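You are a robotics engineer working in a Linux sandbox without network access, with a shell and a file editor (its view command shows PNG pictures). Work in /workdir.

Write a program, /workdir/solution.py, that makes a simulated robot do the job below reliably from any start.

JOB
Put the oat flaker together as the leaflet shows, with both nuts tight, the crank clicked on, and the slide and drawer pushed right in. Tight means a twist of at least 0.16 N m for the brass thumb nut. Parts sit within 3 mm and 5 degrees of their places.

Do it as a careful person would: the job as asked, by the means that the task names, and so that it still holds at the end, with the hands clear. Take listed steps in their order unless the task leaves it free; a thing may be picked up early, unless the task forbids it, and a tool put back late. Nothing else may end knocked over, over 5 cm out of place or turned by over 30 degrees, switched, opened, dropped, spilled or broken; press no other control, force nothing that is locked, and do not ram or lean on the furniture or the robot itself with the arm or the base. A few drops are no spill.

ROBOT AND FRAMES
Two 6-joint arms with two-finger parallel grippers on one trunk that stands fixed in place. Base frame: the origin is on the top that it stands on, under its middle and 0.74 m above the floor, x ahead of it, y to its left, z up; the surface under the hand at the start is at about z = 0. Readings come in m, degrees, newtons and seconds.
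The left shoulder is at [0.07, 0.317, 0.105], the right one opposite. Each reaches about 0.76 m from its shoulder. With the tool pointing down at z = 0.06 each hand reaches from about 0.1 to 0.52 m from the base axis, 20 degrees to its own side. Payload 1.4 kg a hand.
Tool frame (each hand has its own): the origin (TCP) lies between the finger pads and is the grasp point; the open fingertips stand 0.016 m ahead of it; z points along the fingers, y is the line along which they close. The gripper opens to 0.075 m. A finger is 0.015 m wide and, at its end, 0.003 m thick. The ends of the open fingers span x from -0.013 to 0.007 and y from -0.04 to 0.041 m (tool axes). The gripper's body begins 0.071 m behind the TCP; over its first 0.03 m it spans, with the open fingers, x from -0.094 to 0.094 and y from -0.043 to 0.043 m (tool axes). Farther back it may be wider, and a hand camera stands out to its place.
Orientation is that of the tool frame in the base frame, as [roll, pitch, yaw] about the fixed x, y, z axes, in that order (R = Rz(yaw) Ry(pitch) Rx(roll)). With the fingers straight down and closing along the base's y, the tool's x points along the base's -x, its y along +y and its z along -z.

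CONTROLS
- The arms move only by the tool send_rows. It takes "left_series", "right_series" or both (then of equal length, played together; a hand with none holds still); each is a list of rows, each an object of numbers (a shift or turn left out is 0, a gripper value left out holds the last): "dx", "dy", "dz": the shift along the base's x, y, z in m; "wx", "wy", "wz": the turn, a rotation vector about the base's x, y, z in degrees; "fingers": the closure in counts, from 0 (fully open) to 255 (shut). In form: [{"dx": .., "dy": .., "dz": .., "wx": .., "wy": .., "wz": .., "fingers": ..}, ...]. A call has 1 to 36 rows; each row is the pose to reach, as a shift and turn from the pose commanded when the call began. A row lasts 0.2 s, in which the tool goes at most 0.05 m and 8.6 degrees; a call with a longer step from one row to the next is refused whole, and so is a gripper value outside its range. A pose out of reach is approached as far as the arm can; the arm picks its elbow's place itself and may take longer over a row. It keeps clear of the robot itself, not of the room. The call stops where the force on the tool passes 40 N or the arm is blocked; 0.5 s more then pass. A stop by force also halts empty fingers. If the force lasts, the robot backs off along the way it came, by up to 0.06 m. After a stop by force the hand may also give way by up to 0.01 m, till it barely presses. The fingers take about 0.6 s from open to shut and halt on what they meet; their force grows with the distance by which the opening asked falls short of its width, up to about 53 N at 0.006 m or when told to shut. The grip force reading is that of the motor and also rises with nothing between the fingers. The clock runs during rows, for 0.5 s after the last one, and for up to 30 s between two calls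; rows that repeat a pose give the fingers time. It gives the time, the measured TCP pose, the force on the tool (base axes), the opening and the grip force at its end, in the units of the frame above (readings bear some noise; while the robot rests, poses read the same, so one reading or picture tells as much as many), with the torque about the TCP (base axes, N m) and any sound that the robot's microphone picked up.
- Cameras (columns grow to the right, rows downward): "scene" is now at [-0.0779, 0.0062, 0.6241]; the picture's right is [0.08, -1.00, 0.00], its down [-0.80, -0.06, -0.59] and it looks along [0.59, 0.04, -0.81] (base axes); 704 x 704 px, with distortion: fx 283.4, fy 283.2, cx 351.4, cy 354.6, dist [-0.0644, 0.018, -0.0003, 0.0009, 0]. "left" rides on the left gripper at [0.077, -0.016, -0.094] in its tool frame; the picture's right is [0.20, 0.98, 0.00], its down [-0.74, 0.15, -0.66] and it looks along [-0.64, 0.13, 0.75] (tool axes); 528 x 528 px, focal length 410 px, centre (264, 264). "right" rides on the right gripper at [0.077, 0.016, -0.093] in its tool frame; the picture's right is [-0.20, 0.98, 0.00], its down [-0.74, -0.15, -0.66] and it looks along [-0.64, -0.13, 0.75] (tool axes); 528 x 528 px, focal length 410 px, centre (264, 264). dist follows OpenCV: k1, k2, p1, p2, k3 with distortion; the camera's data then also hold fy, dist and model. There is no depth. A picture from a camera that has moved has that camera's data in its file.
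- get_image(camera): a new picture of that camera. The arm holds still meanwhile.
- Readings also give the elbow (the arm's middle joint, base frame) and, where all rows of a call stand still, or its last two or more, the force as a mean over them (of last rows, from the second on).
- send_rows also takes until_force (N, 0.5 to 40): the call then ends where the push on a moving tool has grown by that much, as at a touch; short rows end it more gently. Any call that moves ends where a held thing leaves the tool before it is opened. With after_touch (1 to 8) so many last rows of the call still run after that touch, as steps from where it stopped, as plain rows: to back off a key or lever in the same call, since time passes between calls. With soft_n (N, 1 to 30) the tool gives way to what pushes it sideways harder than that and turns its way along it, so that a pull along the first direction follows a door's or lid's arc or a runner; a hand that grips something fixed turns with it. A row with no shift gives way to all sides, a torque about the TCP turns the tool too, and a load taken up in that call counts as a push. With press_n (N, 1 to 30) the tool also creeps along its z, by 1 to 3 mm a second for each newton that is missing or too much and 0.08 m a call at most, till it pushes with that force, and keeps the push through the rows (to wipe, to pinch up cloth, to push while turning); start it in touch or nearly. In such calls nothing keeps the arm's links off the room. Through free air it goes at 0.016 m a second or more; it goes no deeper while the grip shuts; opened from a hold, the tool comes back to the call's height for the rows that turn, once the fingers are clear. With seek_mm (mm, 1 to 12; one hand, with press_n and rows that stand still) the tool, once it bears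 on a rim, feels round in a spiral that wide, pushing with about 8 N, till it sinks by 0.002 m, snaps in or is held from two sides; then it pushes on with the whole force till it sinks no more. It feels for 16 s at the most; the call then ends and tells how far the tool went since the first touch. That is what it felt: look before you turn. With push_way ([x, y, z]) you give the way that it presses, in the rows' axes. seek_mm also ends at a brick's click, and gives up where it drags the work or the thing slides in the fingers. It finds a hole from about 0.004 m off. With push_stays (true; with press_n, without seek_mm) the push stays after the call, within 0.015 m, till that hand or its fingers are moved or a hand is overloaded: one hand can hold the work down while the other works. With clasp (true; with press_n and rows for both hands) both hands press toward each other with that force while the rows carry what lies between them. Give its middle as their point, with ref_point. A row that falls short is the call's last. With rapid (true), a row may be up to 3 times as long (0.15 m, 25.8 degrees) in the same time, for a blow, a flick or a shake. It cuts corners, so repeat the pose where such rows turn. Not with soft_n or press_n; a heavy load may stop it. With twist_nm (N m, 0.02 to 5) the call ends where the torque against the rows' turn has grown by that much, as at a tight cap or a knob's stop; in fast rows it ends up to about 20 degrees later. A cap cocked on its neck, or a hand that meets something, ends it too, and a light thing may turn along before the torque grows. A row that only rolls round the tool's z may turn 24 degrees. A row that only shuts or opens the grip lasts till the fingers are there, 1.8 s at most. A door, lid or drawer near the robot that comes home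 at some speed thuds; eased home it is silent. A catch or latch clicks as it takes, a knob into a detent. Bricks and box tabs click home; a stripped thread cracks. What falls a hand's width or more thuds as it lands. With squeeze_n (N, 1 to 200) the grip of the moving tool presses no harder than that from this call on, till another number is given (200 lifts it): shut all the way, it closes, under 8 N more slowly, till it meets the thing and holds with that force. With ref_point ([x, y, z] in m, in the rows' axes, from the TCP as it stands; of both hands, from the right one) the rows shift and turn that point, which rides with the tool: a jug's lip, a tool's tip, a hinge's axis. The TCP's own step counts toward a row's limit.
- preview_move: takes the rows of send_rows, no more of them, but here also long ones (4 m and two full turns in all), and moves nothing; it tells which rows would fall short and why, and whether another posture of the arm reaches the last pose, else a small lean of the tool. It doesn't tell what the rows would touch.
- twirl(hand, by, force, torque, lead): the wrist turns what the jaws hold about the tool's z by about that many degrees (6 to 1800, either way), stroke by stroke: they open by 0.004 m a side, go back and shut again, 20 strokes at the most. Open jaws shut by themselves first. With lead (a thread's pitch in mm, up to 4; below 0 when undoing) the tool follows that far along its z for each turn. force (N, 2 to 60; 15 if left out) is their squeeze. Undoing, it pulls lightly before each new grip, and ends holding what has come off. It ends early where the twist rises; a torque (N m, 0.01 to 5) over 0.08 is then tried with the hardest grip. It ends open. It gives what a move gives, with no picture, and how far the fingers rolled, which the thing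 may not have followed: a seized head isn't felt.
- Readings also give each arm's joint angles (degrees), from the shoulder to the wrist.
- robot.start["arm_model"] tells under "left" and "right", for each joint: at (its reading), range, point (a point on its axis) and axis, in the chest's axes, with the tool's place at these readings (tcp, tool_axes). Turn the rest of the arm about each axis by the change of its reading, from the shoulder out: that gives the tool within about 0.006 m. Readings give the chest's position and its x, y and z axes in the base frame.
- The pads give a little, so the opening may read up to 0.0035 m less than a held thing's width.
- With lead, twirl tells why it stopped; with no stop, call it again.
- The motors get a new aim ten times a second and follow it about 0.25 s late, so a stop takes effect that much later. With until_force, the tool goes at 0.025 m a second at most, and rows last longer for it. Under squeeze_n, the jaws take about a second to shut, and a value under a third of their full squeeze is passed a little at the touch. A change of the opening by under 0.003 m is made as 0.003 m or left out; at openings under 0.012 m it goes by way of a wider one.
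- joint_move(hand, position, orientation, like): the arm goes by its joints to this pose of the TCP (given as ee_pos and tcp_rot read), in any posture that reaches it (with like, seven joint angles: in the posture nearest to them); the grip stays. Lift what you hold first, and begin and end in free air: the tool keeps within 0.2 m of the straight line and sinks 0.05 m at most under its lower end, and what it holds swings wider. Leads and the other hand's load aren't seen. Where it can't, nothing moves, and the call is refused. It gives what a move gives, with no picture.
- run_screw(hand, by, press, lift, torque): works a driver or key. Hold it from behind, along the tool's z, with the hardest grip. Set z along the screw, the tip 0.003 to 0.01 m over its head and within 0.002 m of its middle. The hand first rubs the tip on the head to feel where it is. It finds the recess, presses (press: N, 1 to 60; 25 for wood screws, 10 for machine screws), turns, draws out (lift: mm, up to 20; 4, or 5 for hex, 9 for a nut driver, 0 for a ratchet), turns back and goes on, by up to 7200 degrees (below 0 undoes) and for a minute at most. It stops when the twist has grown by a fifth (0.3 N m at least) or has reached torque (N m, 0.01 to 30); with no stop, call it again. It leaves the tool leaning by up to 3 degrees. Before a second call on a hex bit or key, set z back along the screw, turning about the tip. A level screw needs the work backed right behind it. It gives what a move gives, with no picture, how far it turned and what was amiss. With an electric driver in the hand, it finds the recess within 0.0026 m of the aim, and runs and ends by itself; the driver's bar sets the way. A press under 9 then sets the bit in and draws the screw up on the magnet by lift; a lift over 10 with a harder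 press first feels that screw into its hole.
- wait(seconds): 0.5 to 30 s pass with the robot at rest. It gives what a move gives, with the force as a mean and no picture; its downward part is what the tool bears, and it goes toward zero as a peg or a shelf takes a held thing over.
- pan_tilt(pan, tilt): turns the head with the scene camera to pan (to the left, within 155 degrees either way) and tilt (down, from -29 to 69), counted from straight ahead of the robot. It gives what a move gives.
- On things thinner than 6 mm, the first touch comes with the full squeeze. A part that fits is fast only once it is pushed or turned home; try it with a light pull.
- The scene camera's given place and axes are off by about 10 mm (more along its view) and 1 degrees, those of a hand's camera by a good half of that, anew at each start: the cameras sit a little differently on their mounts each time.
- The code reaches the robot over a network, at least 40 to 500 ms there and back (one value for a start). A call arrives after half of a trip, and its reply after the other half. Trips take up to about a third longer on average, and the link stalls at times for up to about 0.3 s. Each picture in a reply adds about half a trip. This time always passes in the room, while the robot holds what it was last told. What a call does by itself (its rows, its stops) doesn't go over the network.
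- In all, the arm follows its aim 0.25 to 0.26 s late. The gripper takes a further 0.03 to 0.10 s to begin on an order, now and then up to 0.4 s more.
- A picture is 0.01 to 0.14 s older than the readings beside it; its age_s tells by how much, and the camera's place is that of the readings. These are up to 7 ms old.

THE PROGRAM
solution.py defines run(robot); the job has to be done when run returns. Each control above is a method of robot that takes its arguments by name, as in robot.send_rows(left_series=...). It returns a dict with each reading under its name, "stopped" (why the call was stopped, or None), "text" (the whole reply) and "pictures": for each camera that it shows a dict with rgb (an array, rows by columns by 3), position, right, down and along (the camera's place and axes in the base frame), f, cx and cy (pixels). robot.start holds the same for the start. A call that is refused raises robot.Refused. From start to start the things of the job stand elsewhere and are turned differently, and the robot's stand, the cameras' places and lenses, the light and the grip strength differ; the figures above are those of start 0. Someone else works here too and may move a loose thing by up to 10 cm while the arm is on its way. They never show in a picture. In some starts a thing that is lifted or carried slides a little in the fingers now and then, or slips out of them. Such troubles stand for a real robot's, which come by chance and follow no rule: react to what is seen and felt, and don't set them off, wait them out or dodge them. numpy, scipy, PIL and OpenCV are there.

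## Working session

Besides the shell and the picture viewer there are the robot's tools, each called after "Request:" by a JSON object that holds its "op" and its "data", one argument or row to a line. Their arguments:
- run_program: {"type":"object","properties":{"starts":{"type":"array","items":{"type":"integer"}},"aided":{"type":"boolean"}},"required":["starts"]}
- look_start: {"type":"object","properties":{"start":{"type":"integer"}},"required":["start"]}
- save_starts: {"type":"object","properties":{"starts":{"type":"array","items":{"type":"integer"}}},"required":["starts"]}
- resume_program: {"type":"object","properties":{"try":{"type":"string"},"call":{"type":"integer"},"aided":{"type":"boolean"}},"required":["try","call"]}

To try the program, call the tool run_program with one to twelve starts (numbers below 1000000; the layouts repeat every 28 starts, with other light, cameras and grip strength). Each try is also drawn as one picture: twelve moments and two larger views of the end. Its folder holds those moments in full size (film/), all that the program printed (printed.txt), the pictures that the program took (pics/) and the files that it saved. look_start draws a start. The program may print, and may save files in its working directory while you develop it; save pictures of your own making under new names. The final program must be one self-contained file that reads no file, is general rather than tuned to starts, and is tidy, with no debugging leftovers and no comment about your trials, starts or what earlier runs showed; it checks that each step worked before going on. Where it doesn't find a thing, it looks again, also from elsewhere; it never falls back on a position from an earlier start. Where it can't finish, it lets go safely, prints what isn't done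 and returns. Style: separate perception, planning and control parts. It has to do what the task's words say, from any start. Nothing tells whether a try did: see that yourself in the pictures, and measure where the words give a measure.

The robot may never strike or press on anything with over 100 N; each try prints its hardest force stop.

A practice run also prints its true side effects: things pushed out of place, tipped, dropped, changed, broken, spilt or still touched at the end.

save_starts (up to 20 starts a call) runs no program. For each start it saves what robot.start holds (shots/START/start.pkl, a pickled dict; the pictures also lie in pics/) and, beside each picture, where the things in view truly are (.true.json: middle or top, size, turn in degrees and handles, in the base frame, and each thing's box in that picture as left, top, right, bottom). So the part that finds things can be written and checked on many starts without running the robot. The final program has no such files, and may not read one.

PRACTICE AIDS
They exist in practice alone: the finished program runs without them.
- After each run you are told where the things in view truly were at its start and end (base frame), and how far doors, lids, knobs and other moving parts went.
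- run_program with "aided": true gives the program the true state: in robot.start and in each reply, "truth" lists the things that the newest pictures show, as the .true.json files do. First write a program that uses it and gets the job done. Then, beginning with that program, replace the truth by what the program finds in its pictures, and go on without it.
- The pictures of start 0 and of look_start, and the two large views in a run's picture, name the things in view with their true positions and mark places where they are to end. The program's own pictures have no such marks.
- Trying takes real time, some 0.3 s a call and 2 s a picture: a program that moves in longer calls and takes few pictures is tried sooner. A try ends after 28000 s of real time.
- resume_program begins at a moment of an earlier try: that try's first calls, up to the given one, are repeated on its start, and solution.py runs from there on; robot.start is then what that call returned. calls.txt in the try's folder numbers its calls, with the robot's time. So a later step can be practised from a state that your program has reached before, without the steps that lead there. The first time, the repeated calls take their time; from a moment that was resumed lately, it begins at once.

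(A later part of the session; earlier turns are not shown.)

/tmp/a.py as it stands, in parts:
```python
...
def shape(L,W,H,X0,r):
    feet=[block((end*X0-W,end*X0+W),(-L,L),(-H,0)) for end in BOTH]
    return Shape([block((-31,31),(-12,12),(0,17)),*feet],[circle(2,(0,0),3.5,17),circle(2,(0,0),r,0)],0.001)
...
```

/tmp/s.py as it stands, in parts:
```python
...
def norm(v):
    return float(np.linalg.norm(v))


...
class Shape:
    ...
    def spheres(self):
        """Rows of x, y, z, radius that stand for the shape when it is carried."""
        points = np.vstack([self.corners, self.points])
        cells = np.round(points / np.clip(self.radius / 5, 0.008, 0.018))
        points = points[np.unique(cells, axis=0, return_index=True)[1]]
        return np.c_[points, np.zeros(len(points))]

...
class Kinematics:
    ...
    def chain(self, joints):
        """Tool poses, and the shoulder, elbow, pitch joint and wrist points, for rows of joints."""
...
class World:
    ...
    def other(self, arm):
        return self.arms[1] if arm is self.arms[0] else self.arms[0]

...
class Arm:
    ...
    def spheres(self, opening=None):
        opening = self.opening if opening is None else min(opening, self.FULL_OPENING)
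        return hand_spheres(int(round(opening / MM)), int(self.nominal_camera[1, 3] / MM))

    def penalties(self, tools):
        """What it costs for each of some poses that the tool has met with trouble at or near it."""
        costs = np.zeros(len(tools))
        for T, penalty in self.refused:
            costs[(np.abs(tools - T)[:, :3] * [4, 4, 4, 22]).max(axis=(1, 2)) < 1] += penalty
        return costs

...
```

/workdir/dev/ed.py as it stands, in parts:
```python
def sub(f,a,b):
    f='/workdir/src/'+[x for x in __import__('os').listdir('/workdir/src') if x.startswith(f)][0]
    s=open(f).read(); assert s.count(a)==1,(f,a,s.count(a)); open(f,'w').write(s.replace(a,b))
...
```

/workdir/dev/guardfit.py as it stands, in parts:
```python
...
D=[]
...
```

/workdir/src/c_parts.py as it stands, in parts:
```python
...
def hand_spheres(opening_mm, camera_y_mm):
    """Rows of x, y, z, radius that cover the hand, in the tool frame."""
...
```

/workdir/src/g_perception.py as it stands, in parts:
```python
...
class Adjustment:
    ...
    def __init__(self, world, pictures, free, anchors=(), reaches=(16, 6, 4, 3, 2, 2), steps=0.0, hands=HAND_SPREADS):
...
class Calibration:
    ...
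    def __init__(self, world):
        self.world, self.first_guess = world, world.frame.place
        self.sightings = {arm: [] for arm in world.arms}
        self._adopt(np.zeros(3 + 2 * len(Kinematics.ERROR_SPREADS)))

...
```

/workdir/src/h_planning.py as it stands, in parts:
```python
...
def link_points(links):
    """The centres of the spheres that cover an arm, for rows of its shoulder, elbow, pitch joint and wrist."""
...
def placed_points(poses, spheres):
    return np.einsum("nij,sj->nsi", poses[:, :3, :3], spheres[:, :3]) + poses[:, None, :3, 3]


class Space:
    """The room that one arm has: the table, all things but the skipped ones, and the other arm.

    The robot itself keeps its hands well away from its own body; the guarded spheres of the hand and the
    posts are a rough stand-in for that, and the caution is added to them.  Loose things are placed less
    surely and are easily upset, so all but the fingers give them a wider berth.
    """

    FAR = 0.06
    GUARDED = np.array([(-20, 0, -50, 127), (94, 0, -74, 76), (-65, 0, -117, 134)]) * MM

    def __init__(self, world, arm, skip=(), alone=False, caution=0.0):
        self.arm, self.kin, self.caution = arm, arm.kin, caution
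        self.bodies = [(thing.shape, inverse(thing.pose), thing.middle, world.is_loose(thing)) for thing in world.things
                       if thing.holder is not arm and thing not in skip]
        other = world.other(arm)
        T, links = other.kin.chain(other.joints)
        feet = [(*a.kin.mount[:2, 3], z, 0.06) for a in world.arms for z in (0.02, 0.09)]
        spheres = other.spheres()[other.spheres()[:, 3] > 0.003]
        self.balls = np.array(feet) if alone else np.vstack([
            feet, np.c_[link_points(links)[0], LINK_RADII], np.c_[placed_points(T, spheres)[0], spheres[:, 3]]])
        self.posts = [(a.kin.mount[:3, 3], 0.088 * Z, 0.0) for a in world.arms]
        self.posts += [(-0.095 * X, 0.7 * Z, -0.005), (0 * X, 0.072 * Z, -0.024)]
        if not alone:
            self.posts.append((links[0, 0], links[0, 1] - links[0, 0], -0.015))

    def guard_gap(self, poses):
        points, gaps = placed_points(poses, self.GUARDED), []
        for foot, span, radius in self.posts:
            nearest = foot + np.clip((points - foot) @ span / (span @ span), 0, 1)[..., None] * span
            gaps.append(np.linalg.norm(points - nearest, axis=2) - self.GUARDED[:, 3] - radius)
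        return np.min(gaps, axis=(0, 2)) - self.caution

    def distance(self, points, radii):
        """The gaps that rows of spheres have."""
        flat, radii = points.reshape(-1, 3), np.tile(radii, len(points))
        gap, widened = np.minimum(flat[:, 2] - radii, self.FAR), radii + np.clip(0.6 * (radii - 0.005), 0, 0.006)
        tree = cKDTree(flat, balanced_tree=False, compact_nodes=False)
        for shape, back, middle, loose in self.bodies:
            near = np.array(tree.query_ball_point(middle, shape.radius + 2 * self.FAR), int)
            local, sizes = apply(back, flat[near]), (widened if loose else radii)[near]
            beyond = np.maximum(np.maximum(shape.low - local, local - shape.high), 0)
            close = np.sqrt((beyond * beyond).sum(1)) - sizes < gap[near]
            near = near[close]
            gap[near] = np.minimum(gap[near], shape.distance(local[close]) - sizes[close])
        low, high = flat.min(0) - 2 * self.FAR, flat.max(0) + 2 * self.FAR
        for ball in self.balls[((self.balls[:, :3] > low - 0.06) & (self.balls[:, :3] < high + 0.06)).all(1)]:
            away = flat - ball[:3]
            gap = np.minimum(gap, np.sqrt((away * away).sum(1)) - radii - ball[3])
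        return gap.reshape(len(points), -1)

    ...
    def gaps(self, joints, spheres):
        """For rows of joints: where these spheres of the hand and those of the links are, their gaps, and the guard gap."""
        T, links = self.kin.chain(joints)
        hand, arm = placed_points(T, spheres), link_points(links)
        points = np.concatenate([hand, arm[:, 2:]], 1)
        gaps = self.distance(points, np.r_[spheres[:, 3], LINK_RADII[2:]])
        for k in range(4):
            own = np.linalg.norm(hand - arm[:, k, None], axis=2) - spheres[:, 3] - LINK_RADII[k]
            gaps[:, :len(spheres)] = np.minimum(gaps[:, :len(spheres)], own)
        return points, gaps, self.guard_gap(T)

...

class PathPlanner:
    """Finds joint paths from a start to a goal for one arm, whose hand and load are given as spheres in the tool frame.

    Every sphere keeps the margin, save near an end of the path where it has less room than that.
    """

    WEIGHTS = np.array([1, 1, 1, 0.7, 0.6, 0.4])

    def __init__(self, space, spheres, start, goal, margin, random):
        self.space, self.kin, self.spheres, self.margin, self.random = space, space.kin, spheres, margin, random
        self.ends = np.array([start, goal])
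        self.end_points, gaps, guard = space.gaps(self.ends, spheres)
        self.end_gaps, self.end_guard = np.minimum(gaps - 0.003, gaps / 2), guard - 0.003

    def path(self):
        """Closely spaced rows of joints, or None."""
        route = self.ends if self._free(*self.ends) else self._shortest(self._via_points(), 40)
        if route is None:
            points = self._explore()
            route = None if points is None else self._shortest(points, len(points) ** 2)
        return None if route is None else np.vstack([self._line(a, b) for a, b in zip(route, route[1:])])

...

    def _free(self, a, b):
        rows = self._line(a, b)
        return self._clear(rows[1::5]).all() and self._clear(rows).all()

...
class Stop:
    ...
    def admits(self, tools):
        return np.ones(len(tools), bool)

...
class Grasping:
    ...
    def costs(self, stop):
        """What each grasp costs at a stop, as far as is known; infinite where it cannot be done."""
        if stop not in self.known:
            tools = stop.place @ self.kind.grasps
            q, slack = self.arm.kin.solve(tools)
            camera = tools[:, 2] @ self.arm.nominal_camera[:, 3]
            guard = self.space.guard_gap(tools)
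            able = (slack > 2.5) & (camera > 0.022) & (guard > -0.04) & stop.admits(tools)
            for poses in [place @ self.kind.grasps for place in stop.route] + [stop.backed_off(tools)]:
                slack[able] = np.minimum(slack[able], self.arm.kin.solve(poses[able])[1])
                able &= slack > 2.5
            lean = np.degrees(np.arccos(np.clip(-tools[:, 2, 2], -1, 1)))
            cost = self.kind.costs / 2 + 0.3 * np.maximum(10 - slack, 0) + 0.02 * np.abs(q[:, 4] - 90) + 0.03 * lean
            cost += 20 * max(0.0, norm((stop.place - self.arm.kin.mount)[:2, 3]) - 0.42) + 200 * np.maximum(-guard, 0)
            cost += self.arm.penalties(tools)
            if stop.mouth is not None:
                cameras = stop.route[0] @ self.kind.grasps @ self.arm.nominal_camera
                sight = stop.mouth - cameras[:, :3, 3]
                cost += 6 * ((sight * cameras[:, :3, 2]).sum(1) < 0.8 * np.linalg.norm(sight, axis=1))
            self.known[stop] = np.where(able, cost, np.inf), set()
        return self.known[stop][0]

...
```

View /workdir/view/base.png

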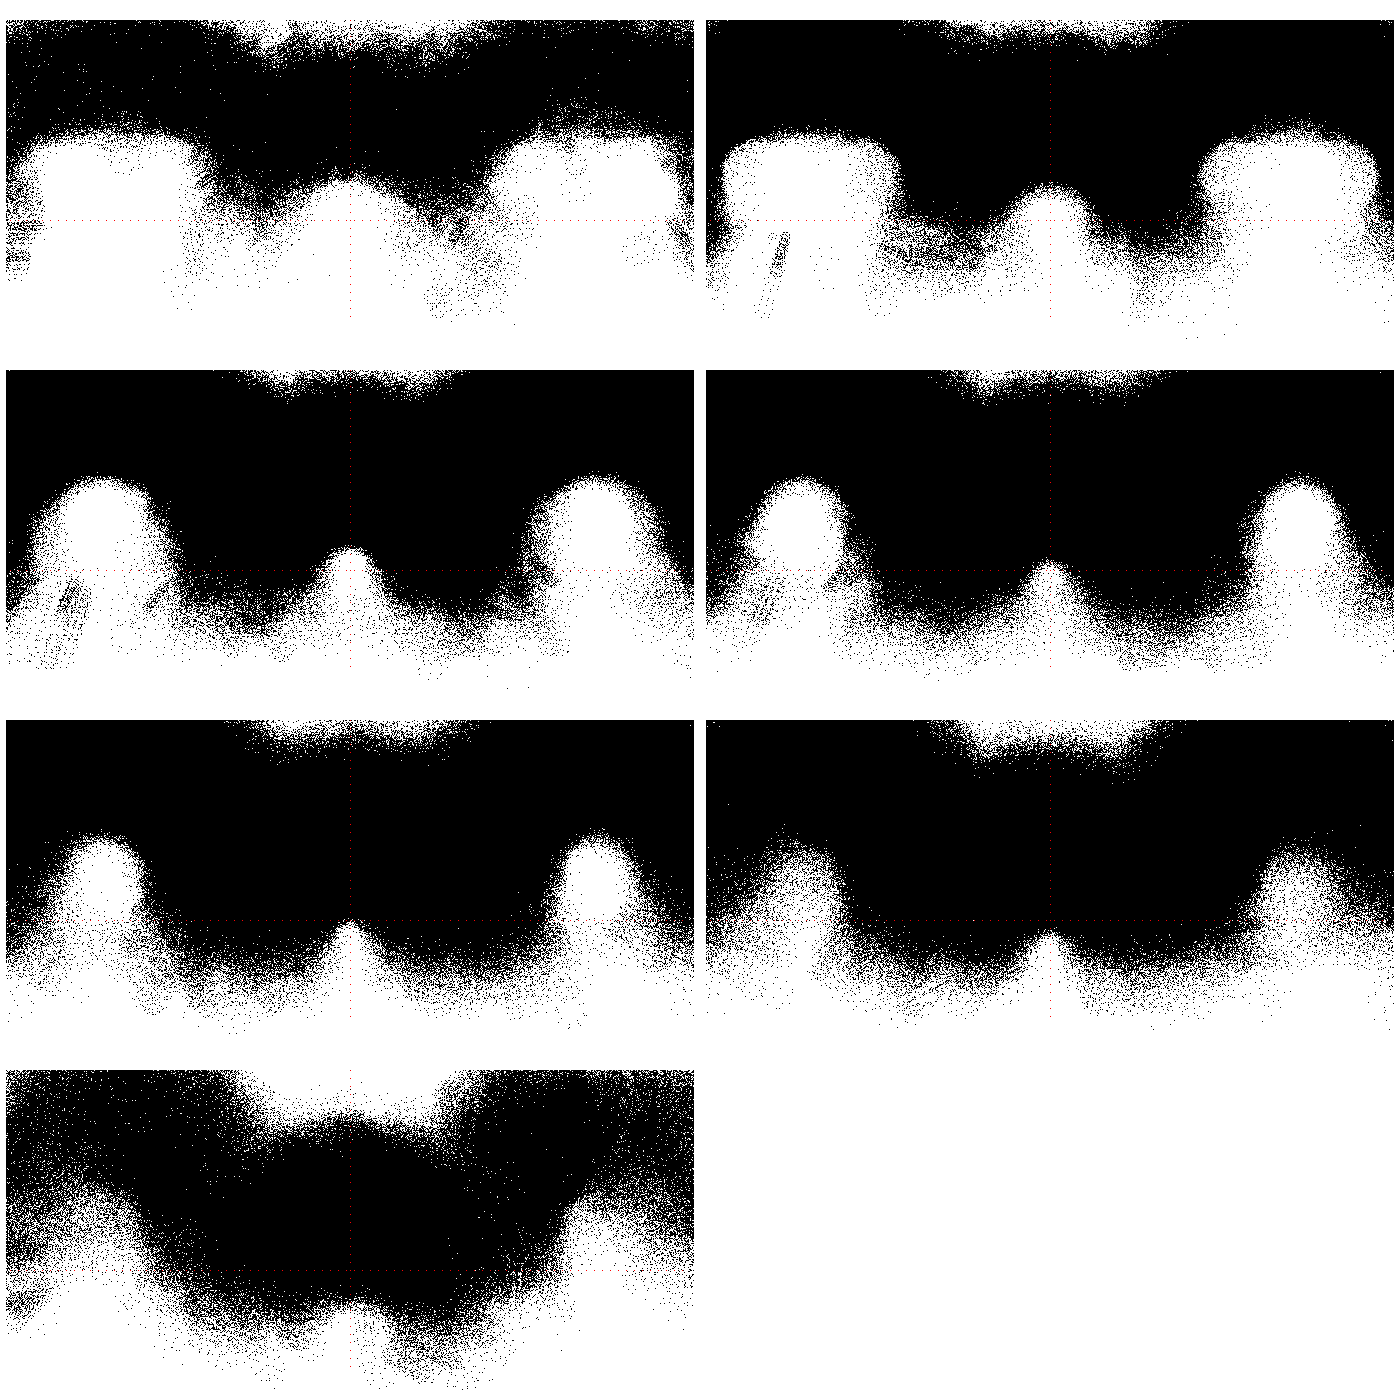

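View /workdir/view/l1.png

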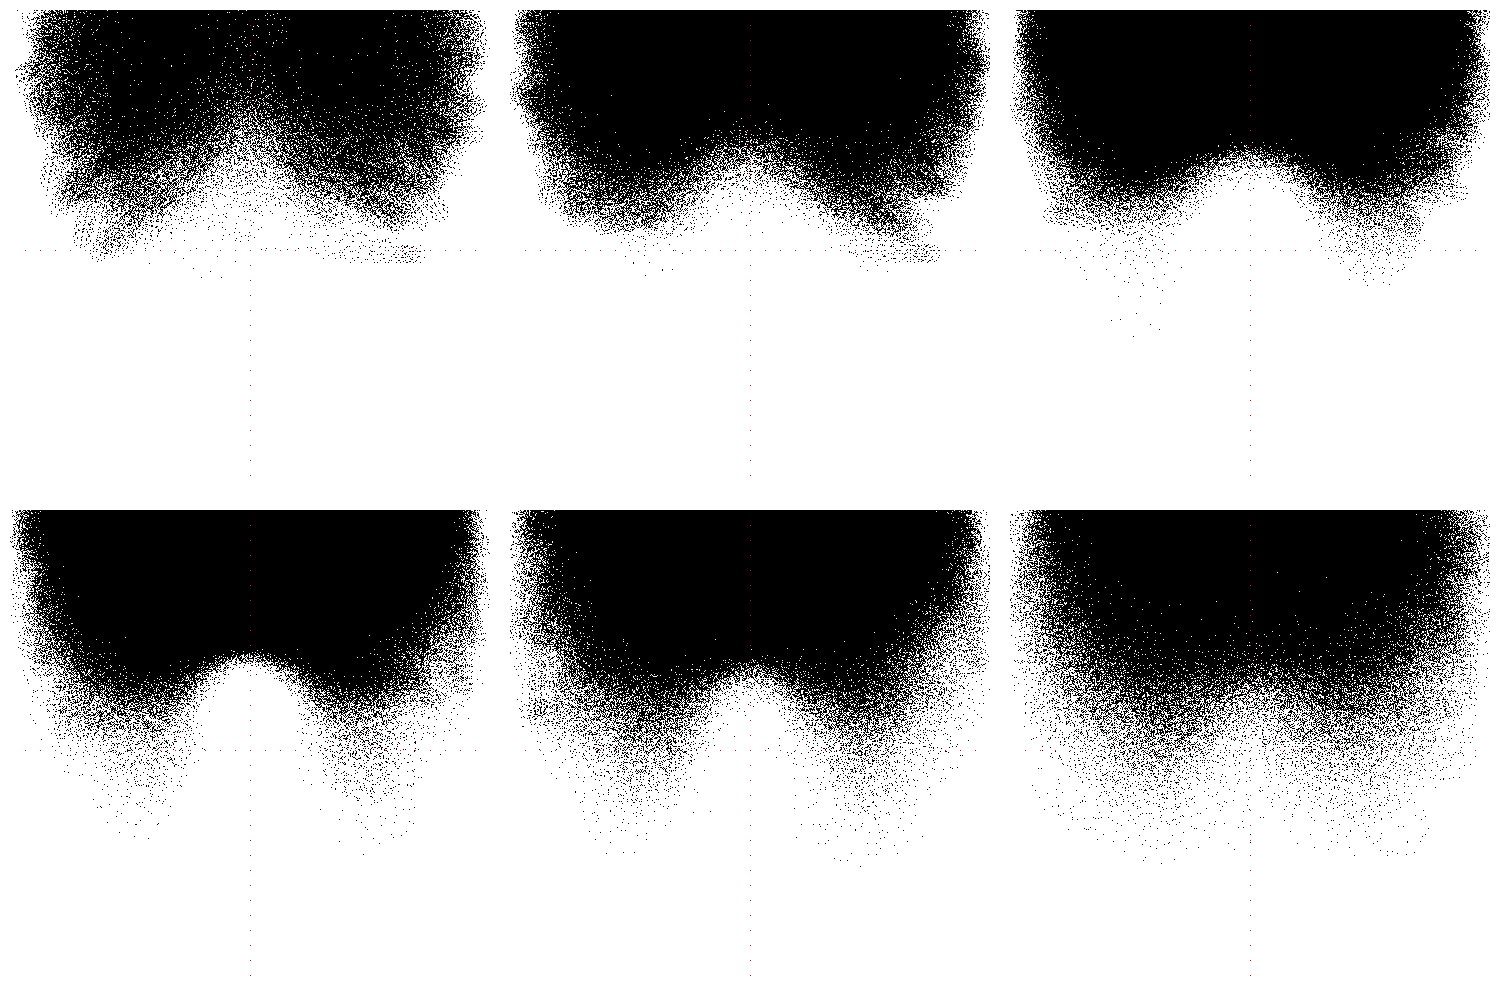

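```bash
cd /workdir; cat > /tmp/g7.py <<'E'
__name__='x'; exec(open('/workdir/dev/guardfit.py').read())
rng=np.random.default_rng(int(sys.argv[1])); use=[D[int(c)] for c in sys.argv[2]]
M=np.diag([1,-1,1,1.]); T=[];L=[];W=[]
for d in use:
    m=d['why']<2; t=d['T'][m]; l=d['L'][m]
    if d['side']=='right': t=M@t@M; l=l*[1,-1,1]
    T.append(t);L.append(l);W.append(d['why'][m])
T,L,W=map(np.concatenate,(T,L,W)); keep=(W==1)|(rng.random(len(W))<.5); T,L,W=T[keep],L[keep],W[keep]
mo=np.array([.06,.3,0]); om=mo*[1,-1,1]
def segs(P,a,b):
    s=b-a; return np.linalg.norm(P-a-np.clip(((P-a)*s).sum(-1)/((s*s).sum(-1)+1e-12),0,1)[...,None]*s,axis=-1)
names=['plate','oplate','post','opost','upper','trunk','mast']
def posts(b):
    return [(m+[b[0],-b[1],b[2]],m+[b[0],b[1],b[2]],b[3]) for m in (mo,om)]+[(m+[0,0,b[4]],m+[0,0,b[5]],b[6]) for m in (mo,om)]+[(L[:,:1],L[:,1:2],b[7]),(np.array([b[8],0,b[9]]),np.array([b[10],0,b[11]]),b[12]),(np.array([b[13],0,0.1]),np.array([b[14],0,.7]),b[15])]
B=np.array([0,60,20,50, 50,100,50, 40, 0,20,-20,40,50, -40,-70,35])*MM
def gaps(x):
    S=x[len(B):].reshape(-1,4); P=placed_points(T,S)
    return np.stack([segs(P,a,b)-S[:,3]-r for a,b,r in posts(x)],1).reshape(len(T),-1)
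def res(x,x0):
    g=gaps(x).min(1); return np.r_[np.where(W==1,g,np.minimum(g,0))*1e3,(x-x0)*40]
S=np.array([(87,-16,-105,25),(-10,30,-80,25),(-10,-30,-80,25),(-80,30,-80,25),(-80,-30,-80,25),(-44,0,-170,40),(0,25,0,15),(0,-25,0,15),(-44,0,-120,40)])*MM
x0=np.r_[B,S.ravel()]; x=x0+rng.normal(0,.002,len(x0))
for fs in (10,4,2):
    x=least_squares(res,x,args=(x0,),loss='soft_l1',f_scale=fs,max_nfev=14,x_scale=.01).x; r=res(x,x0)[:len(T)]
    print('med %.2f p90 %.1f p99 %.1f'%tuple(np.percentile(np.abs(r[W==1]),[50,90,99])),flush=True)
k=gaps(x).argmin(1)[W==1]; n=len(S); r=r[W==1]; print((x[:len(B)]*1e3).round())
for i,nm in enumerate(names): 
    if (k//n==i).any(): print(nm,(k//n==i).sum(),np.percentile(r[k//n==i],[5,50,95]).round(1))
for i,o in enumerate(x[len(B):].reshape(-1,4)): print('S',(o*1e3).round(),(k%n==i).sum(),np.percentile(r[k%n==i],[5,50,95]).round(1) if (k%n==i).any() else '')
E
(time python3 /tmp/g7.py 0 0 > /tmp/o0) & python3 /tmp/g7.py 0 1 > /tmp/o1; wait; cat /tmp/o0 /tmp/o1
```

```text
med 2.91 p90 9.3 p99 25.6
med 2.84 p90 9.1 p99 25.8
med 2.75 p90 9.2 p99 25.6
[   9.   82.   40.   30.   45.  126.   40.   45.   13.   33.   -9.   77.   38.  -13. -223.   27.]
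plate 482 [-8.2 -0.2  8.4]
oplate 270 [-9.4  0.8 15.3]
post 24 [-4.1 -0.2  9.6]
opost 32 [-8.9  0.4 21.7]
upper 952 [-9.3  0.3  4.9]
trunk 637 [-8.1  0.2  9.6]
mast 451 [-8.5 -0.  17.5]
S [  83.  -19. -113.   16.] 1078 [-9.7  0.2  6.1]
S [ -7.  48. -61.  20.] 203 [-5.3  0.1  6.2]
S [ -7. -47. -58.  20.] 272 [-5.7  0.1  9.5]
S [-70.  40. -64.  27.] 152 [-8.3  0.2 13.5]
S [-74. -43. -64.  25.] 338 [-7.5  0.2 10.5]
S [ -44.    3. -183.   33.] 210 [-6.7 -0.4 20.2]
S [-5. 34. -1. 17.] 212 [-9.2  0.2 11.1]
S [ -5. -35.  -1.  16.] 313 [-9.   0.2  8.8]
S [ -94.   51. -184.   15.] 70 [-23.    0.8  25.6]
med 3.30 p90 10.1 p99 31.6
med 3.08 p90 10.1 p99 33.2
med 2.98 p90 10.3 p99 33.2
[   5.   78.   38.   36.   54.  118.   46.   47.    7.   33.  -11.   72.   44.  -12. -219.   27.]
plate 452 [-9.5 -0.2  8.5]
oplate 341 [-9.3  0.7 13.2]
post 17 [-7.1  1.3  8.4]
opost 22 [-8.6 -1.  46.1]
upper 978 [-9.8  0.2  5.8]
trunk 554 [-8.7  0.  18.9]
mast 478 [-11.3  -0.   25.7]
S [  84.  -19. -113.   13.] 1222 [-10.3   0.3   7. ]
S [-12.  18. -70.  27.] 173 [-6.   0.1  5.5]
S [ -7. -23. -59.  20.] 160 [-5.8  0.  17.7]
S [-72.  18. -64.  26.] 117 [-7.1  0.  21. ]
S [-72. -21. -67.  26.] 308 [-5.4  0.2 16.4]
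S [ -52.   10. -190.   34.] 286 [-14.1  -0.1  28.5]
S [-6. 12. -5. 16.] 175 [-7.7  0.1 10.6]
S [ -5. -10.  -2.  16.] 341 [-9.7  0.2  7.5]
S [ -39.   -2. -115.   32.] 60 [-6.   0.1 18. ]
real	0m31.268s
user	0m31.038s
sys	0m0.096s
```

```bash
cd /workdir; cat > /tmp/g8.py <<'E'
__name__='x'; exec(open('/workdir/dev/guardfit.py').read())
rng=np.random.default_rng(0); mode=sys.argv[1]
M=np.diag([1,-1,1,1.]); T=[];L=[];W=[];O=[]
for d in D:
    m=d['why']<2; t=d['T'][m]; l=d['L'][m]
    if d['side']=='right': t=M@t@M; l=l*[1,-1,1]
    T.append(t);L.append(l);W.append(d['why'][m]);O.append(np.full(m.sum(),.0375 if d['side']=='left' else .015))
T,L,W,O=map(np.concatenate,(T,L,W,O)); keep=rng.random(len(W))<np.where(W==1,.6,.3); T,L,W,O=T[keep],L[keep],W[keep],O[keep]
LP=link_points(L)[:,[10,12,14]]
mo=np.array([.06,.3,0]); om=mo*[1,-1,1]
def segs(P,a,b):
    s=b-a; return np.linalg.norm(P-a-np.clip(((P-a)*s).sum(-1)/((s*s).sum(-1)+1e-12),0,1)[...,None]*s,axis=-1)
names=['plate','oplate','post','opost','upper','trunk','mast']
def posts(b):
    return [(m+[b[0],-b[1],b[2]],m+[b[0],b[1],b[2]],b[3]) for m in (mo,om)]+[(m+[0,0,b[4]],m+[0,0,b[5]],b[6]) for m in (mo,om)]+[(L[:,:1],L[:,1:2],b[7]),(np.array([b[8],0,b[9]]),np.array([b[10],0,b[11]]),b[12]),(np.array([b[13],0,0.1]),np.array([b[14],0,.7]),b[15])]
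B=np.array([0,75,35,36, 50,120,45, 46, 10,33,-10,75,42, -13,-200,27])*MM
F=np.array([(-7,10,-60,20),(-72,3,-64,26),(-5,-3,-2,16),(-25,0,-30,18)])*MM
S=np.array([(84,-19,-113,14),(40,-8,-110,14),(-44,0,-120,34),(-44,0,-170,36)])*MM
def gaps(x):
    f,s,lr=np.split(x[len(B):],[F.size,F.size+S.size]); f=f.reshape(-1,4); s=s.reshape(-1,4)
    loc=np.concatenate([(f[:,:3]+O[:,None,None]*Y)*[1,g,1] for g in BOTH]+[np.broadcast_to(s[:,:3],(len(T),len(s),3))],1)
    P=np.concatenate([np.einsum('nij,nsj->nsi',T[:,:3,:3],loc)+T[:,None,:3,3],LP],1); R=np.r_[f[:,3],f[:,3],s[:,3],lr]
    return np.stack([segs(P,a,b)-R-r for a,b,r in posts(x)],1).reshape(len(T),-1)
def res(x,x0):
    g=gaps(x).min(1); return np.r_[np.where(W==1,g,np.minimum(g,0))*1e3,(x-x0)*60]
x0=np.r_[B,F.ravel(),S.ravel(),[.035]*3]; x=x0.copy()
for fs in (10,4):
    x=least_squares(res,x,args=(x0,),loss='soft_l1',f_scale=fs,max_nfev=12,x_scale=.01).x; r=res(x,x0)[:len(T)]
    print('med %.2f p90 %.1f p99 %.1f'%tuple(np.percentile(np.abs(r[W==1]),[50,90,99])),flush=True)
G=gaps(x); k=G.argmin(1)[W==1]; n=G.shape[1]//7; r=r[W==1]; print((x[:len(B)]*1e3).round()); print((x[len(B):-3].reshape(-1,4)*1e3).round().tolist(),(x[-3:]*1e3).round())
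for i,nm in enumerate(names): 
    if (k//n==i).any(): print(nm,(k//n==i).sum(),np.percentile(r[k//n==i],[5,50,95]).round(1))
for i in range(n): print('S',i,(k%n==i).sum(),np.percentile(r[k%n==i],[5,50,95]).round(1) if (k%n==i).any() else '')
print('ok',(np.percentile(G.min(1)[W==0],[0,1,5,10])*1e3).round())
E
time python3 /tmp/g8.py 0
```

```text
med 2.51 p90 7.2 p99 12.7
med 2.39 p90 7.2 p99 12.9
[   8.   81.   38.   32.   60.  126.   39.   46.   13.   33.   -7.   74.   39.   -5. -217.   22.]
[[-7.0, 11.0, -59.0, 18.0], [-75.0, 7.0, -64.0, 22.0], [-2.0, -2.0, 1.0, 13.0], [-37.0, 7.0, -27.0, 10.0], [84.0, -19.0, -113.0, 13.0], [70.0, -12.0, -111.0, 13.0], [-44.0, 1.0, -91.0, 40.0], [-44.0, 0.0, -177.0, 29.0]] [48. 29. 30.]
plate 528 [-8.2 -0.2  6.7]
oplate 381 [-8.6  0.6  8.7]
post 2 [-1.7 -1.  -0.2]
opost 22 [-6.2  1.  19.8]
upper 1154 [-9.5  0.4  5. ]
trunk 697 [-8.   0.1  6.9]
mast 622 [-4.2 -0.   5.1]
S 0 192 [-5.9  0.3  7. ]
S 1 114 [-8.4 -0.5  6.1]
S 2 232 [-8.  -0.2  8.8]
S 3 28 [-7.4 -0.5 12.2]
S 4 245 [-5.5 -0.1  6.6]
S 5 309 [-5.2  0.3  6.5]
S 6 352 [-8.8  0.2  7.1]
S 7 61 [-4.8 -0.   5. ]
S 8 1234 [-9.6  0.4  5.5]
S 9 123 [-8.6  0.2 11. ]
S 10 48 [-7.  -0.1 10.7]
S 11 117 [-2.6 -0.3  3.3]
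S 12 121 [-2.9 -0.2 10.4]
S 13 41 [-3.  -0.   3.7]
S 14 189 [-4.9 -0.3  5.2]
ok [-10.  -4.   1.   3.]
real	0m45.206s
user	0m45.078s
sys	0m0.112s
```

```bash
cd /workdir; cat > /tmp/g9.py <<'E'
__name__='x'; exec(open('/workdir/dev/guardfit.py').read())
rng=np.random.default_rng(0)
M=np.diag([1,-1,1,1.]); PP=[];RR=[];L=[];W=[]
for d in D:
    m=(d['why']<2)&(rng.random(len(d['why']))<np.where(d['why']==1,.45,.2)); t=d['T'][m]; l=d['L'][m]
    S=hand_spheres(75 if d['side']=='left' else 30,-16 if d['side']=='left' else 16); S=S[(S[:,3]>.0055)|(S[:,2]>.012)|(np.abs(S[:,2])<.003)]
    P=np.concatenate([placed_points(t,S),link_points(l)[:,7:]],1)
    if d['side']=='right': P=P*[1,-1,1]; l=l*[1,-1,1]
    PP.append(P);L.append(l);W.append(d['why'][m])
P,L,W=map(np.concatenate,(PP,L,W)); R0=np.r_[S[:,3],LINK_RADII[7:]]; print(P.shape)
mo=np.array([.06,.3,0]); om=mo*[1,-1,1]
def segs(P,a,b):
    s=b-a; return np.linalg.norm(P-a-np.clip(((P-a)*s).sum(-1)/((s*s).sum(-1)+1e-12),0,1)[...,None]*s,axis=-1)
names=['plate','oplate','opost','upper','trunk','mast']
def posts(b):
    return [(m+[b[0],-b[1],b[2]],m+[b[0],b[1],b[2]],b[3]) for m in (mo,om)]+[(m+[0,0,b[4]],m+[0,0,b[5]],b[6]) for m in (om,)]+[(L[:,:1],L[:,1:2],b[7]),(np.array([b[8],0,b[9]]),np.array([b[10],0,b[11]]),b[12]),(np.array([b[13],0,0.1]),np.array([b[14],0,.7]),b[15])]
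B=np.array([8,81,38,32, 50,120,39, 46, 10,33,-7,74,39, -5,-217,22, 13,2,36])*MM
def gaps(x):
    R=np.clip(R0+x[17],x[16],x[18])
    return np.stack([segs(P,a,b)-R-r for a,b,r in posts(x)],1).reshape(len(P),-1)
def res(x,x0):
    g=gaps(x).min(1); return np.r_[np.where(W==1,g,np.minimum(g,0))*1e3,(x-x0)*60]
x0=B; x=x0.copy()
for fs in (6,):
    x=least_squares(res,x,args=(x0,),loss='soft_l1',f_scale=fs,max_nfev=12,x_scale=.01).x; r=res(x,x0)[:len(P)]
    print('med %.2f p90 %.1f p99 %.1f'%tuple(np.percentile(np.abs(r[W==1]),[50,90,99])),flush=True)
G=gaps(x); k=G.argmin(1)[W==1]; n=len(R0); r=r[W==1]; print((x*1e3).round())
for i,nm in enumerate(names): 
    if (k//n==i).any(): print(nm,(k//n==i).sum(),np.percentile(r[k//n==i],[5,50,95]).round(1))
for i in range(n):
    if (k%n==i).sum()>30: print('S',i,(S[i]*1e3).round() if i<len(S) else LINK_SPHERES[7+i-len(S)],(k%n==i).sum(),np.percentile(r[k%n==i],[5,50,95]).round(1))
print('ok',(np.percentile(G.min(1)[W==0],[0,1,5,10])*1e3).round())
E
time python3 /tmp/g9.py 0; grep -n "guard_gap\|GUARDED\|caution\|\.gaps(" src/*.py dev/{harness,off,feas,full,slips}.py | cut -c1-150
```

```text
(3278, 85, 3)
med 3.86 p90 10.3 p99 16.6
[  14.   87.   40.   27.   50.  158.   36.   43.   15.   28.   -5.   73.   38.   -1. -204.   17.    2.   -2.   33.]
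plate 454 [-11.   -0.3   9.1]
oplate 293 [-8.7  0.7  9. ]
opost 9 [-5.7  0.5 13.3]
upper 850 [-13.1   0.1   9.8]
trunk 538 [-10.2   0.6   8.1]
mast 468 [-6.9 -0.1 13.6]
S 6 [-10. -26. -82.  20.] 38 [-3.6  4.8  6.9]
S 8 [-10.  26. -82.  20.] 44 [-5.8  0.4 10. ]
S 9 [-87.  35. -77.  11.] 33 [-4.8  0.3  6.3]
S 19 [  60.    0. -108.   14.] 59 [-11.9  -2.5   8.4]
S 20 [  87.   16. -105.   20.] 974 [-13.9  -2.3   7. ]
S 21 [-4. 16. 14.  2.] 48 [-6.5  1.2  8.6]
S 22 [ -4. -16.  14.   2.] 43 [-6.1  0.7  7.4]
S 27 [ 6. 16. 14.  2.] 99 [-8.7 -1.3  5.9]
S 28 [  6. -16.  14.   2.] 120 [-10.1  -0.9   5.6]
S 65 [ -5.  26. -48.  12.] 36 [0.2 5.1 9.7]
S 66 [ -5. -26. -48.  12.] 37 [0.1 5.4 9.3]
S 67 [-84.  28. -60.  12.] 73 [-4.1  3.3  9.2]
S 68 [-84. -28. -60.  12.] 96 [-2.8  2.9  8.5]
S 75 [ -6.  28. -60.  12.] 38 [-0.2  7.3 12.4]
S 76 [ -6. -28. -60.  12.] 52 [-0.1  5.3 12.3]
S 82 [ 2 74  0 40] 114 [-4.   1.4 12.7]
S 83 [ 2 74 40 40] 44 [-7.9 -4.   3.3]
S 84 [ 2 74 68 38] 121 [-6.7 -3.2  3.3]
ok [-15.  -5.  -1.   1.]
src/h_planning.py:30:    posts are a rough stand-in for that, and the caution is added to them.  Loose things are placed less
src/h_planning.py:35:    GUARDED = np.array([(-20, 0, -50, 127), (94, 0, -74, 76), (-65, 0, -117, 134)]) * MM
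src/h_planning.py:37:    def __init__(self, world, arm, skip=(), alone=False, caution=0.0):
src/h_planning.py:38:        self.arm, self.kin, self.caution = arm, arm.kin, caution
src/h_planning.py:52:    def guard_gap(self, poses):
src/h_planning.py:53:        points, gaps = placed_points(poses, self.GUARDED), []
src/h_planning.py:56:            gaps.append(np.linalg.norm(points - nearest, axis=2) - self.GUARDED[:, 3] - radius)
src/h_planning.py:57:        return np.min(gaps, axis=(0, 2)) - self.caution
src/h_planning.py:91:        return points, gaps, self.guard_gap(T)
src/h_planning.py:95:        _, gaps, guard = self.gaps(joints, spheres)
src/h_planning.py:111:        self.end_points, gaps, guard = space.gaps(self.ends, spheres)
src/h_planning.py:126:        points, gaps, guard = self.space.gaps(rows, self.spheres)
src/h_planning.py:129:        guarded = (self.end_guard + (0.2 + 8 * self.space.caution) * away[..., 0]).min(1)
src/h_planning.py:290:            guard = self.space.guard_gap(tools)
src/j_skills.py:30:    def path(self, arm, joints, opening, caution):
src/j_skills.py:32:        space, spheres = Space(self.world, arm, caution=caution), self.carried_spheres(arm, opening)
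src/j_skills.py:36:                return paced(arm.kin, rows, space.gaps(rows, spheres)[1].min(1))
src/j_skills.py:47:        for caution in (0, 0.02, 0.04):
src/j_skills.py:48:            rows = self.path(arm, goals[0], underway, caution)
src/j_skills.py:50:                log("no path", arm.side, caution)  #D
src/j_skills.py:83:        gaps = Space(self.world, arm).gaps(rows, self.carried_spheres(arm))[1].min(1)
real	0m26.392s
user	0m25.181s
sys	0m1.112s
```

```bash
cd /workdir; cat dev/ed.py; cat dev/feas.py | head -60; cat dev/off.py | head -60
```

```text
def sub(f,a,b):
    f='/workdir/src/'+[x for x in __import__('os').listdir('/workdir/src') if x.startswith(f)][0]
    s=open(f).read(); assert s.count(a)==1,(f,a,s.count(a)); open(f,'w').write(s.replace(a,b))
def span(f,a,b,new):
    """replace from a up to (not including) b; b=None: to the end"""
    f='/workdir/src/'+[x for x in __import__('os').listdir('/workdir/src') if x.startswith(f)][0]
    s=open(f).read(); assert s.count(a)==1,(f,a,s.count(a)); i=s.index(a); j=len(s) if b is None else s.index(b,i+1); open(f,'w').write(s[:i]+new+s[j:])
"""feas.py steps [starts]: plans every move offline from the true layout"""
import os; os.chdir('/tmp')
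exec(open('/workdir/dev/harness.py').read())
class R: pass
flat=lambda x,y,a: shift(x,y)@turn(Z,a)
FR=pickle.load(open('/workdir/dev/frames.pkl','rb'))
def layout(st):
    f=f'/workdir/dev/cache/lay{st}.pkl'; rb=R(); rb.start=pickle.load(open(f'/workdir/shots/{st}/start.pkl','rb')); s=Handling(rb); w=s.world
    if not os.path.exists(f):
        Stocktaking(w,s.cameras._with_hands(Picture(rb.start['pictures']['scene']))).find_all(); L=[(t.kind.name,t.place) for t in w.things if t.kind.name in ('leaflet','bowl')]
        seen=[]
        for j in glob.glob(f'/workdir/shots/{st}/pics/*.true.json'):
            seen+=[t for t in json.load(open(j))['things'] if t['name'] in NAMES and not any(t['centre']==u['centre'] for u in seen)]
        for t in seen:
            k=KINDS[NAMES[t['name']]]; yaw=t['yaw']+90 if 'roller' not in k.name and k.name!='crank' else wrap(t['yaw'],180) if 'roller' in k.name else wrap(t['yaw'],90)
            T=k.at(np.array(t['centre']),yaw,k.lying[0]); T[2,3]+=t['centre'][2]-apply(T,k.shape.middle)[2]; L.append((k.name,T))
            for stand,mem in STANDS.items():
                if k.name==mem[0][0] and stand not in dict(L):
                    o=[u for u in seen if NAMES[u['name']]==mem[1][0] and u is not t]
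                    if o: L.append((stand,flat(*(np.add(t['centre'],o[0]['centre'])/2)[:2],yaw)))
        os.makedirs('/workdir/dev/cache',exist_ok=True); pickle.dump(L,open(f,'wb')); return layout(st)
    for n,T in pickle.load(open(f,'rb')):
        if n not in ('bowl','leaflet'): w.add(n,T)
    w.add('bowl',shift(.67,-.54)); w.add('leaflet',shift(.565,.3))
    w.frame=w.add('frame',flat(*FR[st][:2,3],yaw_of(FR[st]))); w.things.append(obstacle(shift(.74),(40,100),(-900,900),(0,900)))
    for a,sg in zip(s.arms,BOTH): a.read_pose=a.nominal.tool_pose(np.array(ASIDE)*[sg,1,1,1,1,1]); a.aim=a.joints
    return s
if __name__=='__main__':
  sel=sys.argv[1].split(','); V=len(sys.argv)>2
  for st in map(int,sys.argv[2].split(',')) if V else range(28):
    s=layout(st); w=s.world; out=[]; t0=time.time()
    for step in leaflet():
        name,seats=step.name,step.seats(w)
        th=min(w.loose(name),key=lambda t:norm(t.middle-w.frame.middle)) if w.loose(name) else None
        if sel==['all'] or name.split()[-1] in sel:
            ms=plan_moves(w,th,seats) if th else None
            out.append(name[:2]+':'+('?' if th is None else 'XX' if ms is None else ''.join(m.arm.side[0] for m in ms)))
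            if V and ms: print('  ',name,[(m.arm.side,m.grasp,((m.source.place@th.kind.grasps[m.grasp])[:3,2]).round(1).tolist(),((m.target.place@th.kind.grasps[m.grasp])[:3,2]).round(1).tolist()) for m in ms])
        th=th or w.add(name,seats[0].home); th.place,th.fitted=seats[0].home,True
    print(st,'y%+.2f'%w.frame.place[1,3],' '.join(out),'%.0fs'%(time.time()-t0),flush=True)
"""exec this for offline work with checkpoints: s=load('037_start24',111)"""
import os; os.chdir('/tmp')
exec(open('/workdir/dev/harness.py').read())
class _R:
    Refused=KeyError
    def __init__(s,n): s.start=pickle.load(open(f'/workdir/shots/{n%28}/start.pkl','rb'))
def load(run,n):
    spy(_R(int(run.split('start')[1]))); return restore(f'/workdir/runs/{run}/ck{n:04d}.pkl')
def listing(s):
    for t in s.world.things:
        if t.kind.name!='obstacle': print(t.kind.name,(t.middle*1e3).round(),round(yaw_of(t.place)),'F'*t.fitted,end='; ')
    print()
def pic(run,name):
    d=json.load(open(f'/workdir/runs/{run}/pics/{name}.json')); d['rgb']=cv2.imread(f'/workdir/runs/{run}/pics/{name}.png')[...,::-1].copy(); return Picture(d)
def names(run,cam='scene'): return [os.path.basename(f)[:-4] for f in sorted(glob.glob(f'/workdir/runs/{run}/pics/*{cam}.png'),key=lambda f:int(os.path.basename(f).split('_')[0]))]
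def fresh(run):
    """a job with parked arms and the first overview picture"""
    spy(_R(int(run.split('start')[1]))); s=DevJob(SPY)
    for a,g in zip(s.arms,(1,-1)): a.aim=np.array(BEHIND,float)*[g,1,1,1,1,1]; a.read_pose=a.nominal.tool_pose(a.aim)
    return s,s.cameras._with_hands(pic(run,names(run)[1]))
def name_at(run,call):
    """the picture that the last get_image up to this call took"""
    k=sum('get_image' in l and int(l.split()[0])<=call for l in open(f'/workdir/runs/{run}/calls.txt'))
    return [os.path.basename(f)[:-4] for f in sorted(glob.glob(f'/workdir/runs/{run}/pics/*.png'),key=lambda f:int(os.path.basename(f).split('_')[0]))][k+2]
def put(s,run,call):
    """sets the arm that took that picture to its pose then"""
    nm=name_at(run,call); a=s.left if 'left' in nm else s.right; p=pic(run,nm)
    a.read_pose=p.pose@inverse(a.nominal_camera); a.aim=a.joints; a.correction=np.zeros(6); p.arm=a; p.pose=a.pose@a.camera; return a,s.cameras._with_hands(p)
def parked(s,a,post=None):
    a.aim=np.array(post or ASIDE,float)*[1 if a is s.left else -1,1,1,1,1,1]; a.read_pose=a.nominal.tool_pose(a.aim); a.correction=np.zeros(6)
def nearest(s,a,rows,opening=None):
    S=s.carried_spheres(a,opening); T,links=a.kin.chain(rows); P=np.concatenate([placed_points(T,S),link_points(links)],1); R=np.r_[S[:,3],LINK_RADII]
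    for i,p in enumerate(P):
        out=[(((t.distance(p)-R)[:len(S)].min()),t.kind.name,(t.distance(p)-R)[:len(S)].argmin()) for t in s.world.things if t.holder is not a]+[((p[:,2]-R)[:len(S)].min(),'table',(p[:,2]-R)[:len(S)].argmin())]
        d,n,k=min(out); dl,nl=min(((t.distance(p[len(S)+2:])-LINK_RADII[2:]).min(),t.kind.name) for t in s.world.things if t.holder is not a)
        print(i+1,rows[i].round(),'%.0f'%(d*1e3),n,(S[k]*1e3).round(),'link %.0f'%(dl*1e3),nl)
```

```bash
cd /workdir; cp -r src snap/s16; (python3 dev/feas.py all > /tmp/feas_old.txt 2>&1) ; cat > /tmp/e.py <<'E'
import sys; sys.path.insert(0,'/workdir/dev')
from ed import *
span('h_pl','    The robot itself keeps its hands well','    def __init__(self, world, arm, skip','''    The robot itself keeps its hands away from its own body; the posts (foot, span, radius) are a rough
    stand-in for that, and the caution is added to them.  Loose things are placed less surely and are
    easily upset, so all but the fingers give them a wider berth.
    """

    FAR = 0.06

''')
span('h_pl','        self.posts = [(a.kin.mount','    def distance(self, points','''        self.posts = [(a.kin.mount[:3, 3] + [0.014, -0.087, 0.04], 0.174 * Y, 0.025) for a in world.arms]
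        self.posts += [([0.015, 0, 0.028], np.array([-0.02, 0, 0.045]), 0.036), (0.1 * Z, np.array([-0.1, 0, 0.3]), 0.015),
                       (other.kin.mount[:3, 3] + 0.05 * Z, 0.108 * Z, 0.034)]
        if not alone:
            self.posts.append((links[0, 0], links[0, 1] - links[0, 0], 0.041))

    def guard_gaps(self, points, radii, links):
        """The gaps that rows of spheres have to the posts, and to the arm's own upper link in each row."""
        gaps = self.FAR + radii
        for foot, span, radius in self.posts + [(links[:, :1], links[:, 1:2] - links[:, :1], 0.041)]:
            along = np.clip(((points - foot) * span).sum(-1) / (span * span).sum(-1), 0, 1)
            gaps = np.minimum(gaps, np.linalg.norm(points - foot - along[..., None] * span, axis=2) - radius)
        return gaps - np.minimum(radii, 0.035) - self.caution

''')
span('h_pl','        """For rows of joints: where these spheres','class PathPlanner','''        """For rows of joints: where these spheres of the hand and those of the links are, their gaps and guard gaps."""
        T, links = self.kin.chain(joints)
        hand, arm = placed_points(T, spheres), link_points(links)
        points, radii = np.concatenate([hand, arm[:, :1:-1]], 1), np.r_[spheres[:, 3], LINK_RADII[:1:-1]]
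        gaps, guarded = self.distance(points, radii), len(spheres) + 5
        for k in range(4):
            own = np.linalg.norm(hand - arm[:, k, None], axis=2) - spheres[:, 3] - LINK_RADII[k]
            gaps[:, :len(spheres)] = np.minimum(gaps[:, :len(spheres)], own)
        return points, gaps, self.guard_gaps(points[:, :guarded], radii[:guarded], links)

    def room(self, joints, spheres):
        """The least gap for each row of joints; a guard gap of about nothing is a drawback but no bar."""
        _, gaps, guard = self.gaps(joints, spheres)
        guard = np.interp(guard.min(1), [-0.1, -0.006, 0.008, 0.016, 0.05], [-0.01, 0.0005, 0.003, 0.01, self.FAR])
        return np.minimum(gaps.min(1), guard)


''')
sub('h_pl','np.minimum(gaps - 0.003, gaps / 2), guard - 0.003','np.minimum(gaps - 0.003, gaps / 2), guard - 0.001')
span('h_pl','        guarded = (self.end_guard','    def _free','''        guarded = (self.end_guard + (0.1 + 16 * self.space.caution) * away[..., :guard.shape[1]]).min(1)
        return (gaps >= needed).all(1) & (guard >= np.minimum(self.margin / 2 + 0.012, guarded)).all(1)

''')
sub('h_pl','''            guard = self.space.guard_gap(tools)
            able = (slack > 2.5) & (camera > 0.022) & (guard > -0.04) & stop.admits(tools)''','''            able = (slack > 2.5) & (camera > 0.022) & stop.admits(tools)''')
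sub('h_pl',''' - 0.42) + 200 * np.maximum(-guard, 0)
            cost += self.arm.penalties(tools)''',''' - 0.42) + self.arm.penalties(tools)''')
sub('j_','for caution in (0, 0.02, 0.04):','for caution in (0, 0.012, 0.025):')
E
python3 /tmp/e.py; (python3 dev/feas.py all > /tmp/feas_new.txt 2>&1); paste -d'\n' /tmp/feas_old.txt /tmp/feas_new.txt | sed 's/[a-z][a-z]://g'
```

```text
0 y+0.04 ll l l l l l l l l l l r ? l rl rr r 6s
0 y+0.04 ll l l l l l l l l l l r ? l rl rr r 7s
1 y+0.07 l l ll r l l l l l ? l l rr r rl rr r 6s
1 y+0.07 l l ll r l l l l l ? l l rr r rl rr r 7s
2 y-0.04 l lr l l l l r r l l l r ? rl r rl r 5s
2 y-0.04 l lr l l l l r r l l l r ? rl r rl r 5s
3 y+0.00 l r l l l l l l l l l r ? r rl r r 3s
3 y+0.00 l r l l l l l l l l l r ? r rl r r 5s
4 y+0.11 ll l l l l l l l l l l l ? rr rl r r 4s
4 y+0.11 ll l l l l l l l l l l l ? rr rl r r 5s
5 y-0.00 l r l l l l l l l l l r ? rl r rr r 5s
5 y-0.00 l r l l l l l l l l l r ? rl r rr r 5s
6 y+0.01 l r l l l l l l l ? l r rr r rl rr r 5s
6 y+0.01 l r l l l l l l l ? l r rr r rl rr r 6s
7 y-0.10 r rr r r l l l l r lr r r ? r r r r 4s
7 y-0.10 r rr r lr l l l l r lr r r ? r r r r 5s
8 y-0.00 ll r l l l l l l l ? r r rr r r r r 4s
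8 y-0.00 ll r l l l l l l l ? r r rr r r r r 6s
9 y+0.09 rl l ll ? l l l l l l l l rr ll rl rl r 6s
9 y+0.09 rl l ll ? l l l l l l l l rr ll rl rl r 7s
10 y-0.00 XX r l lr l l l l l ? l r rr r r rr r 6s
10 y-0.00 XX r l lr l l l l l ? l r rr r r rr r 6s
11 y-0.09 rr r l lr l l l l l lr r r ? r rr r r 5s
11 y-0.09 rr r l lr l l l l l lr r r ? r rr r r 6s
12 y-0.10 r r r r l l l l l lr r ? rr r rr r r 4s
12 y-0.10 r r r r l l l l l lr r ? rr r rr r r 4s
13 y-0.11 rr r l lr l l r l l lr r r ? r rr r r 5s
13 y-0.11 rr r l lr l l r l l lr r r ? r rr r r 6s
14 y+0.01 l r l l l l l l l l l r ? r r rr r 4s
14 y+0.01 l r l l l l l l l l l r ? r r rr r 4s
15 y-0.00 rl lr r ? l l l l l ? l r rr r r rr r 7s
15 y-0.00 rl lr r ? l l l l l ? l r rr r r rr r 6s
16 y+0.01 ll lr r l l l l l l ? l r rr r r rr r 7s
16 y+0.01 ll lr r l l l l l l ? l r rr r r rr r 6s
17 y+0.01 l lr l l l l l l l l l r ? rl r r r 5s
17 y+0.01 l lr l l l l l l l l l r ? rl r r r 5s
18 y-0.10 lr lr lr lr l l r r l l r r ? r rr r r 7s
18 y-0.10 lr lr lr lr l l r r l l r r ? r rr r r 6s
19 y+0.00 l r l ? l l l l l l l r rr r rl r r 4s
19 y+0.00 l r l ? l l l l l l l r rr r rl r r 5s
20 y-0.06 r r ll r l l l l l l r r ? r r r r 4s
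20 y-0.06 r r ll r l l l l l l r r ? r r r r 4s
21 y-0.00 rl r l ? l l l l l l l r rr r r rr r 6s
21 y-0.00 rl r l ? l l l l l l l r rr r r rr r 6s
22 y+0.00 l r l l l l l l l ? l r rr r rl rr r 6s
22 y+0.00 l r l l l l l l l ? l r rr r rl rr r 6s
23 y+0.05 l l ? ? l l l l ? ? l r rr r r r r 4s
23 y+0.05 l l ? ? l l l l ? ? l r rr r r rr r 6s
24 y+0.11 ll l l ll l l l l l ? l l rr ll rl rl r 8s
24 y+0.11 ll l l ll l l l l l ? l l rr ll rl rl r 7s
25 y+0.05 ll r l ? l l l l l l l r rr rl r rr r 7s
25 y+0.05 ll r l ? l l l l l l l r rr rl r rr r 7s
26 y+0.01 l rr l l l l l l l l l r ? r r rr r 5s
26 y+0.01 l rr l l l l l l l l l r ? r r rr r 5s
27 y-0.09 r lr l lr l l l l l lr r r ? r rr r r 5s
27 y-0.09 r lr l lr l l l l l lr r r ? r rr r r 5s
```

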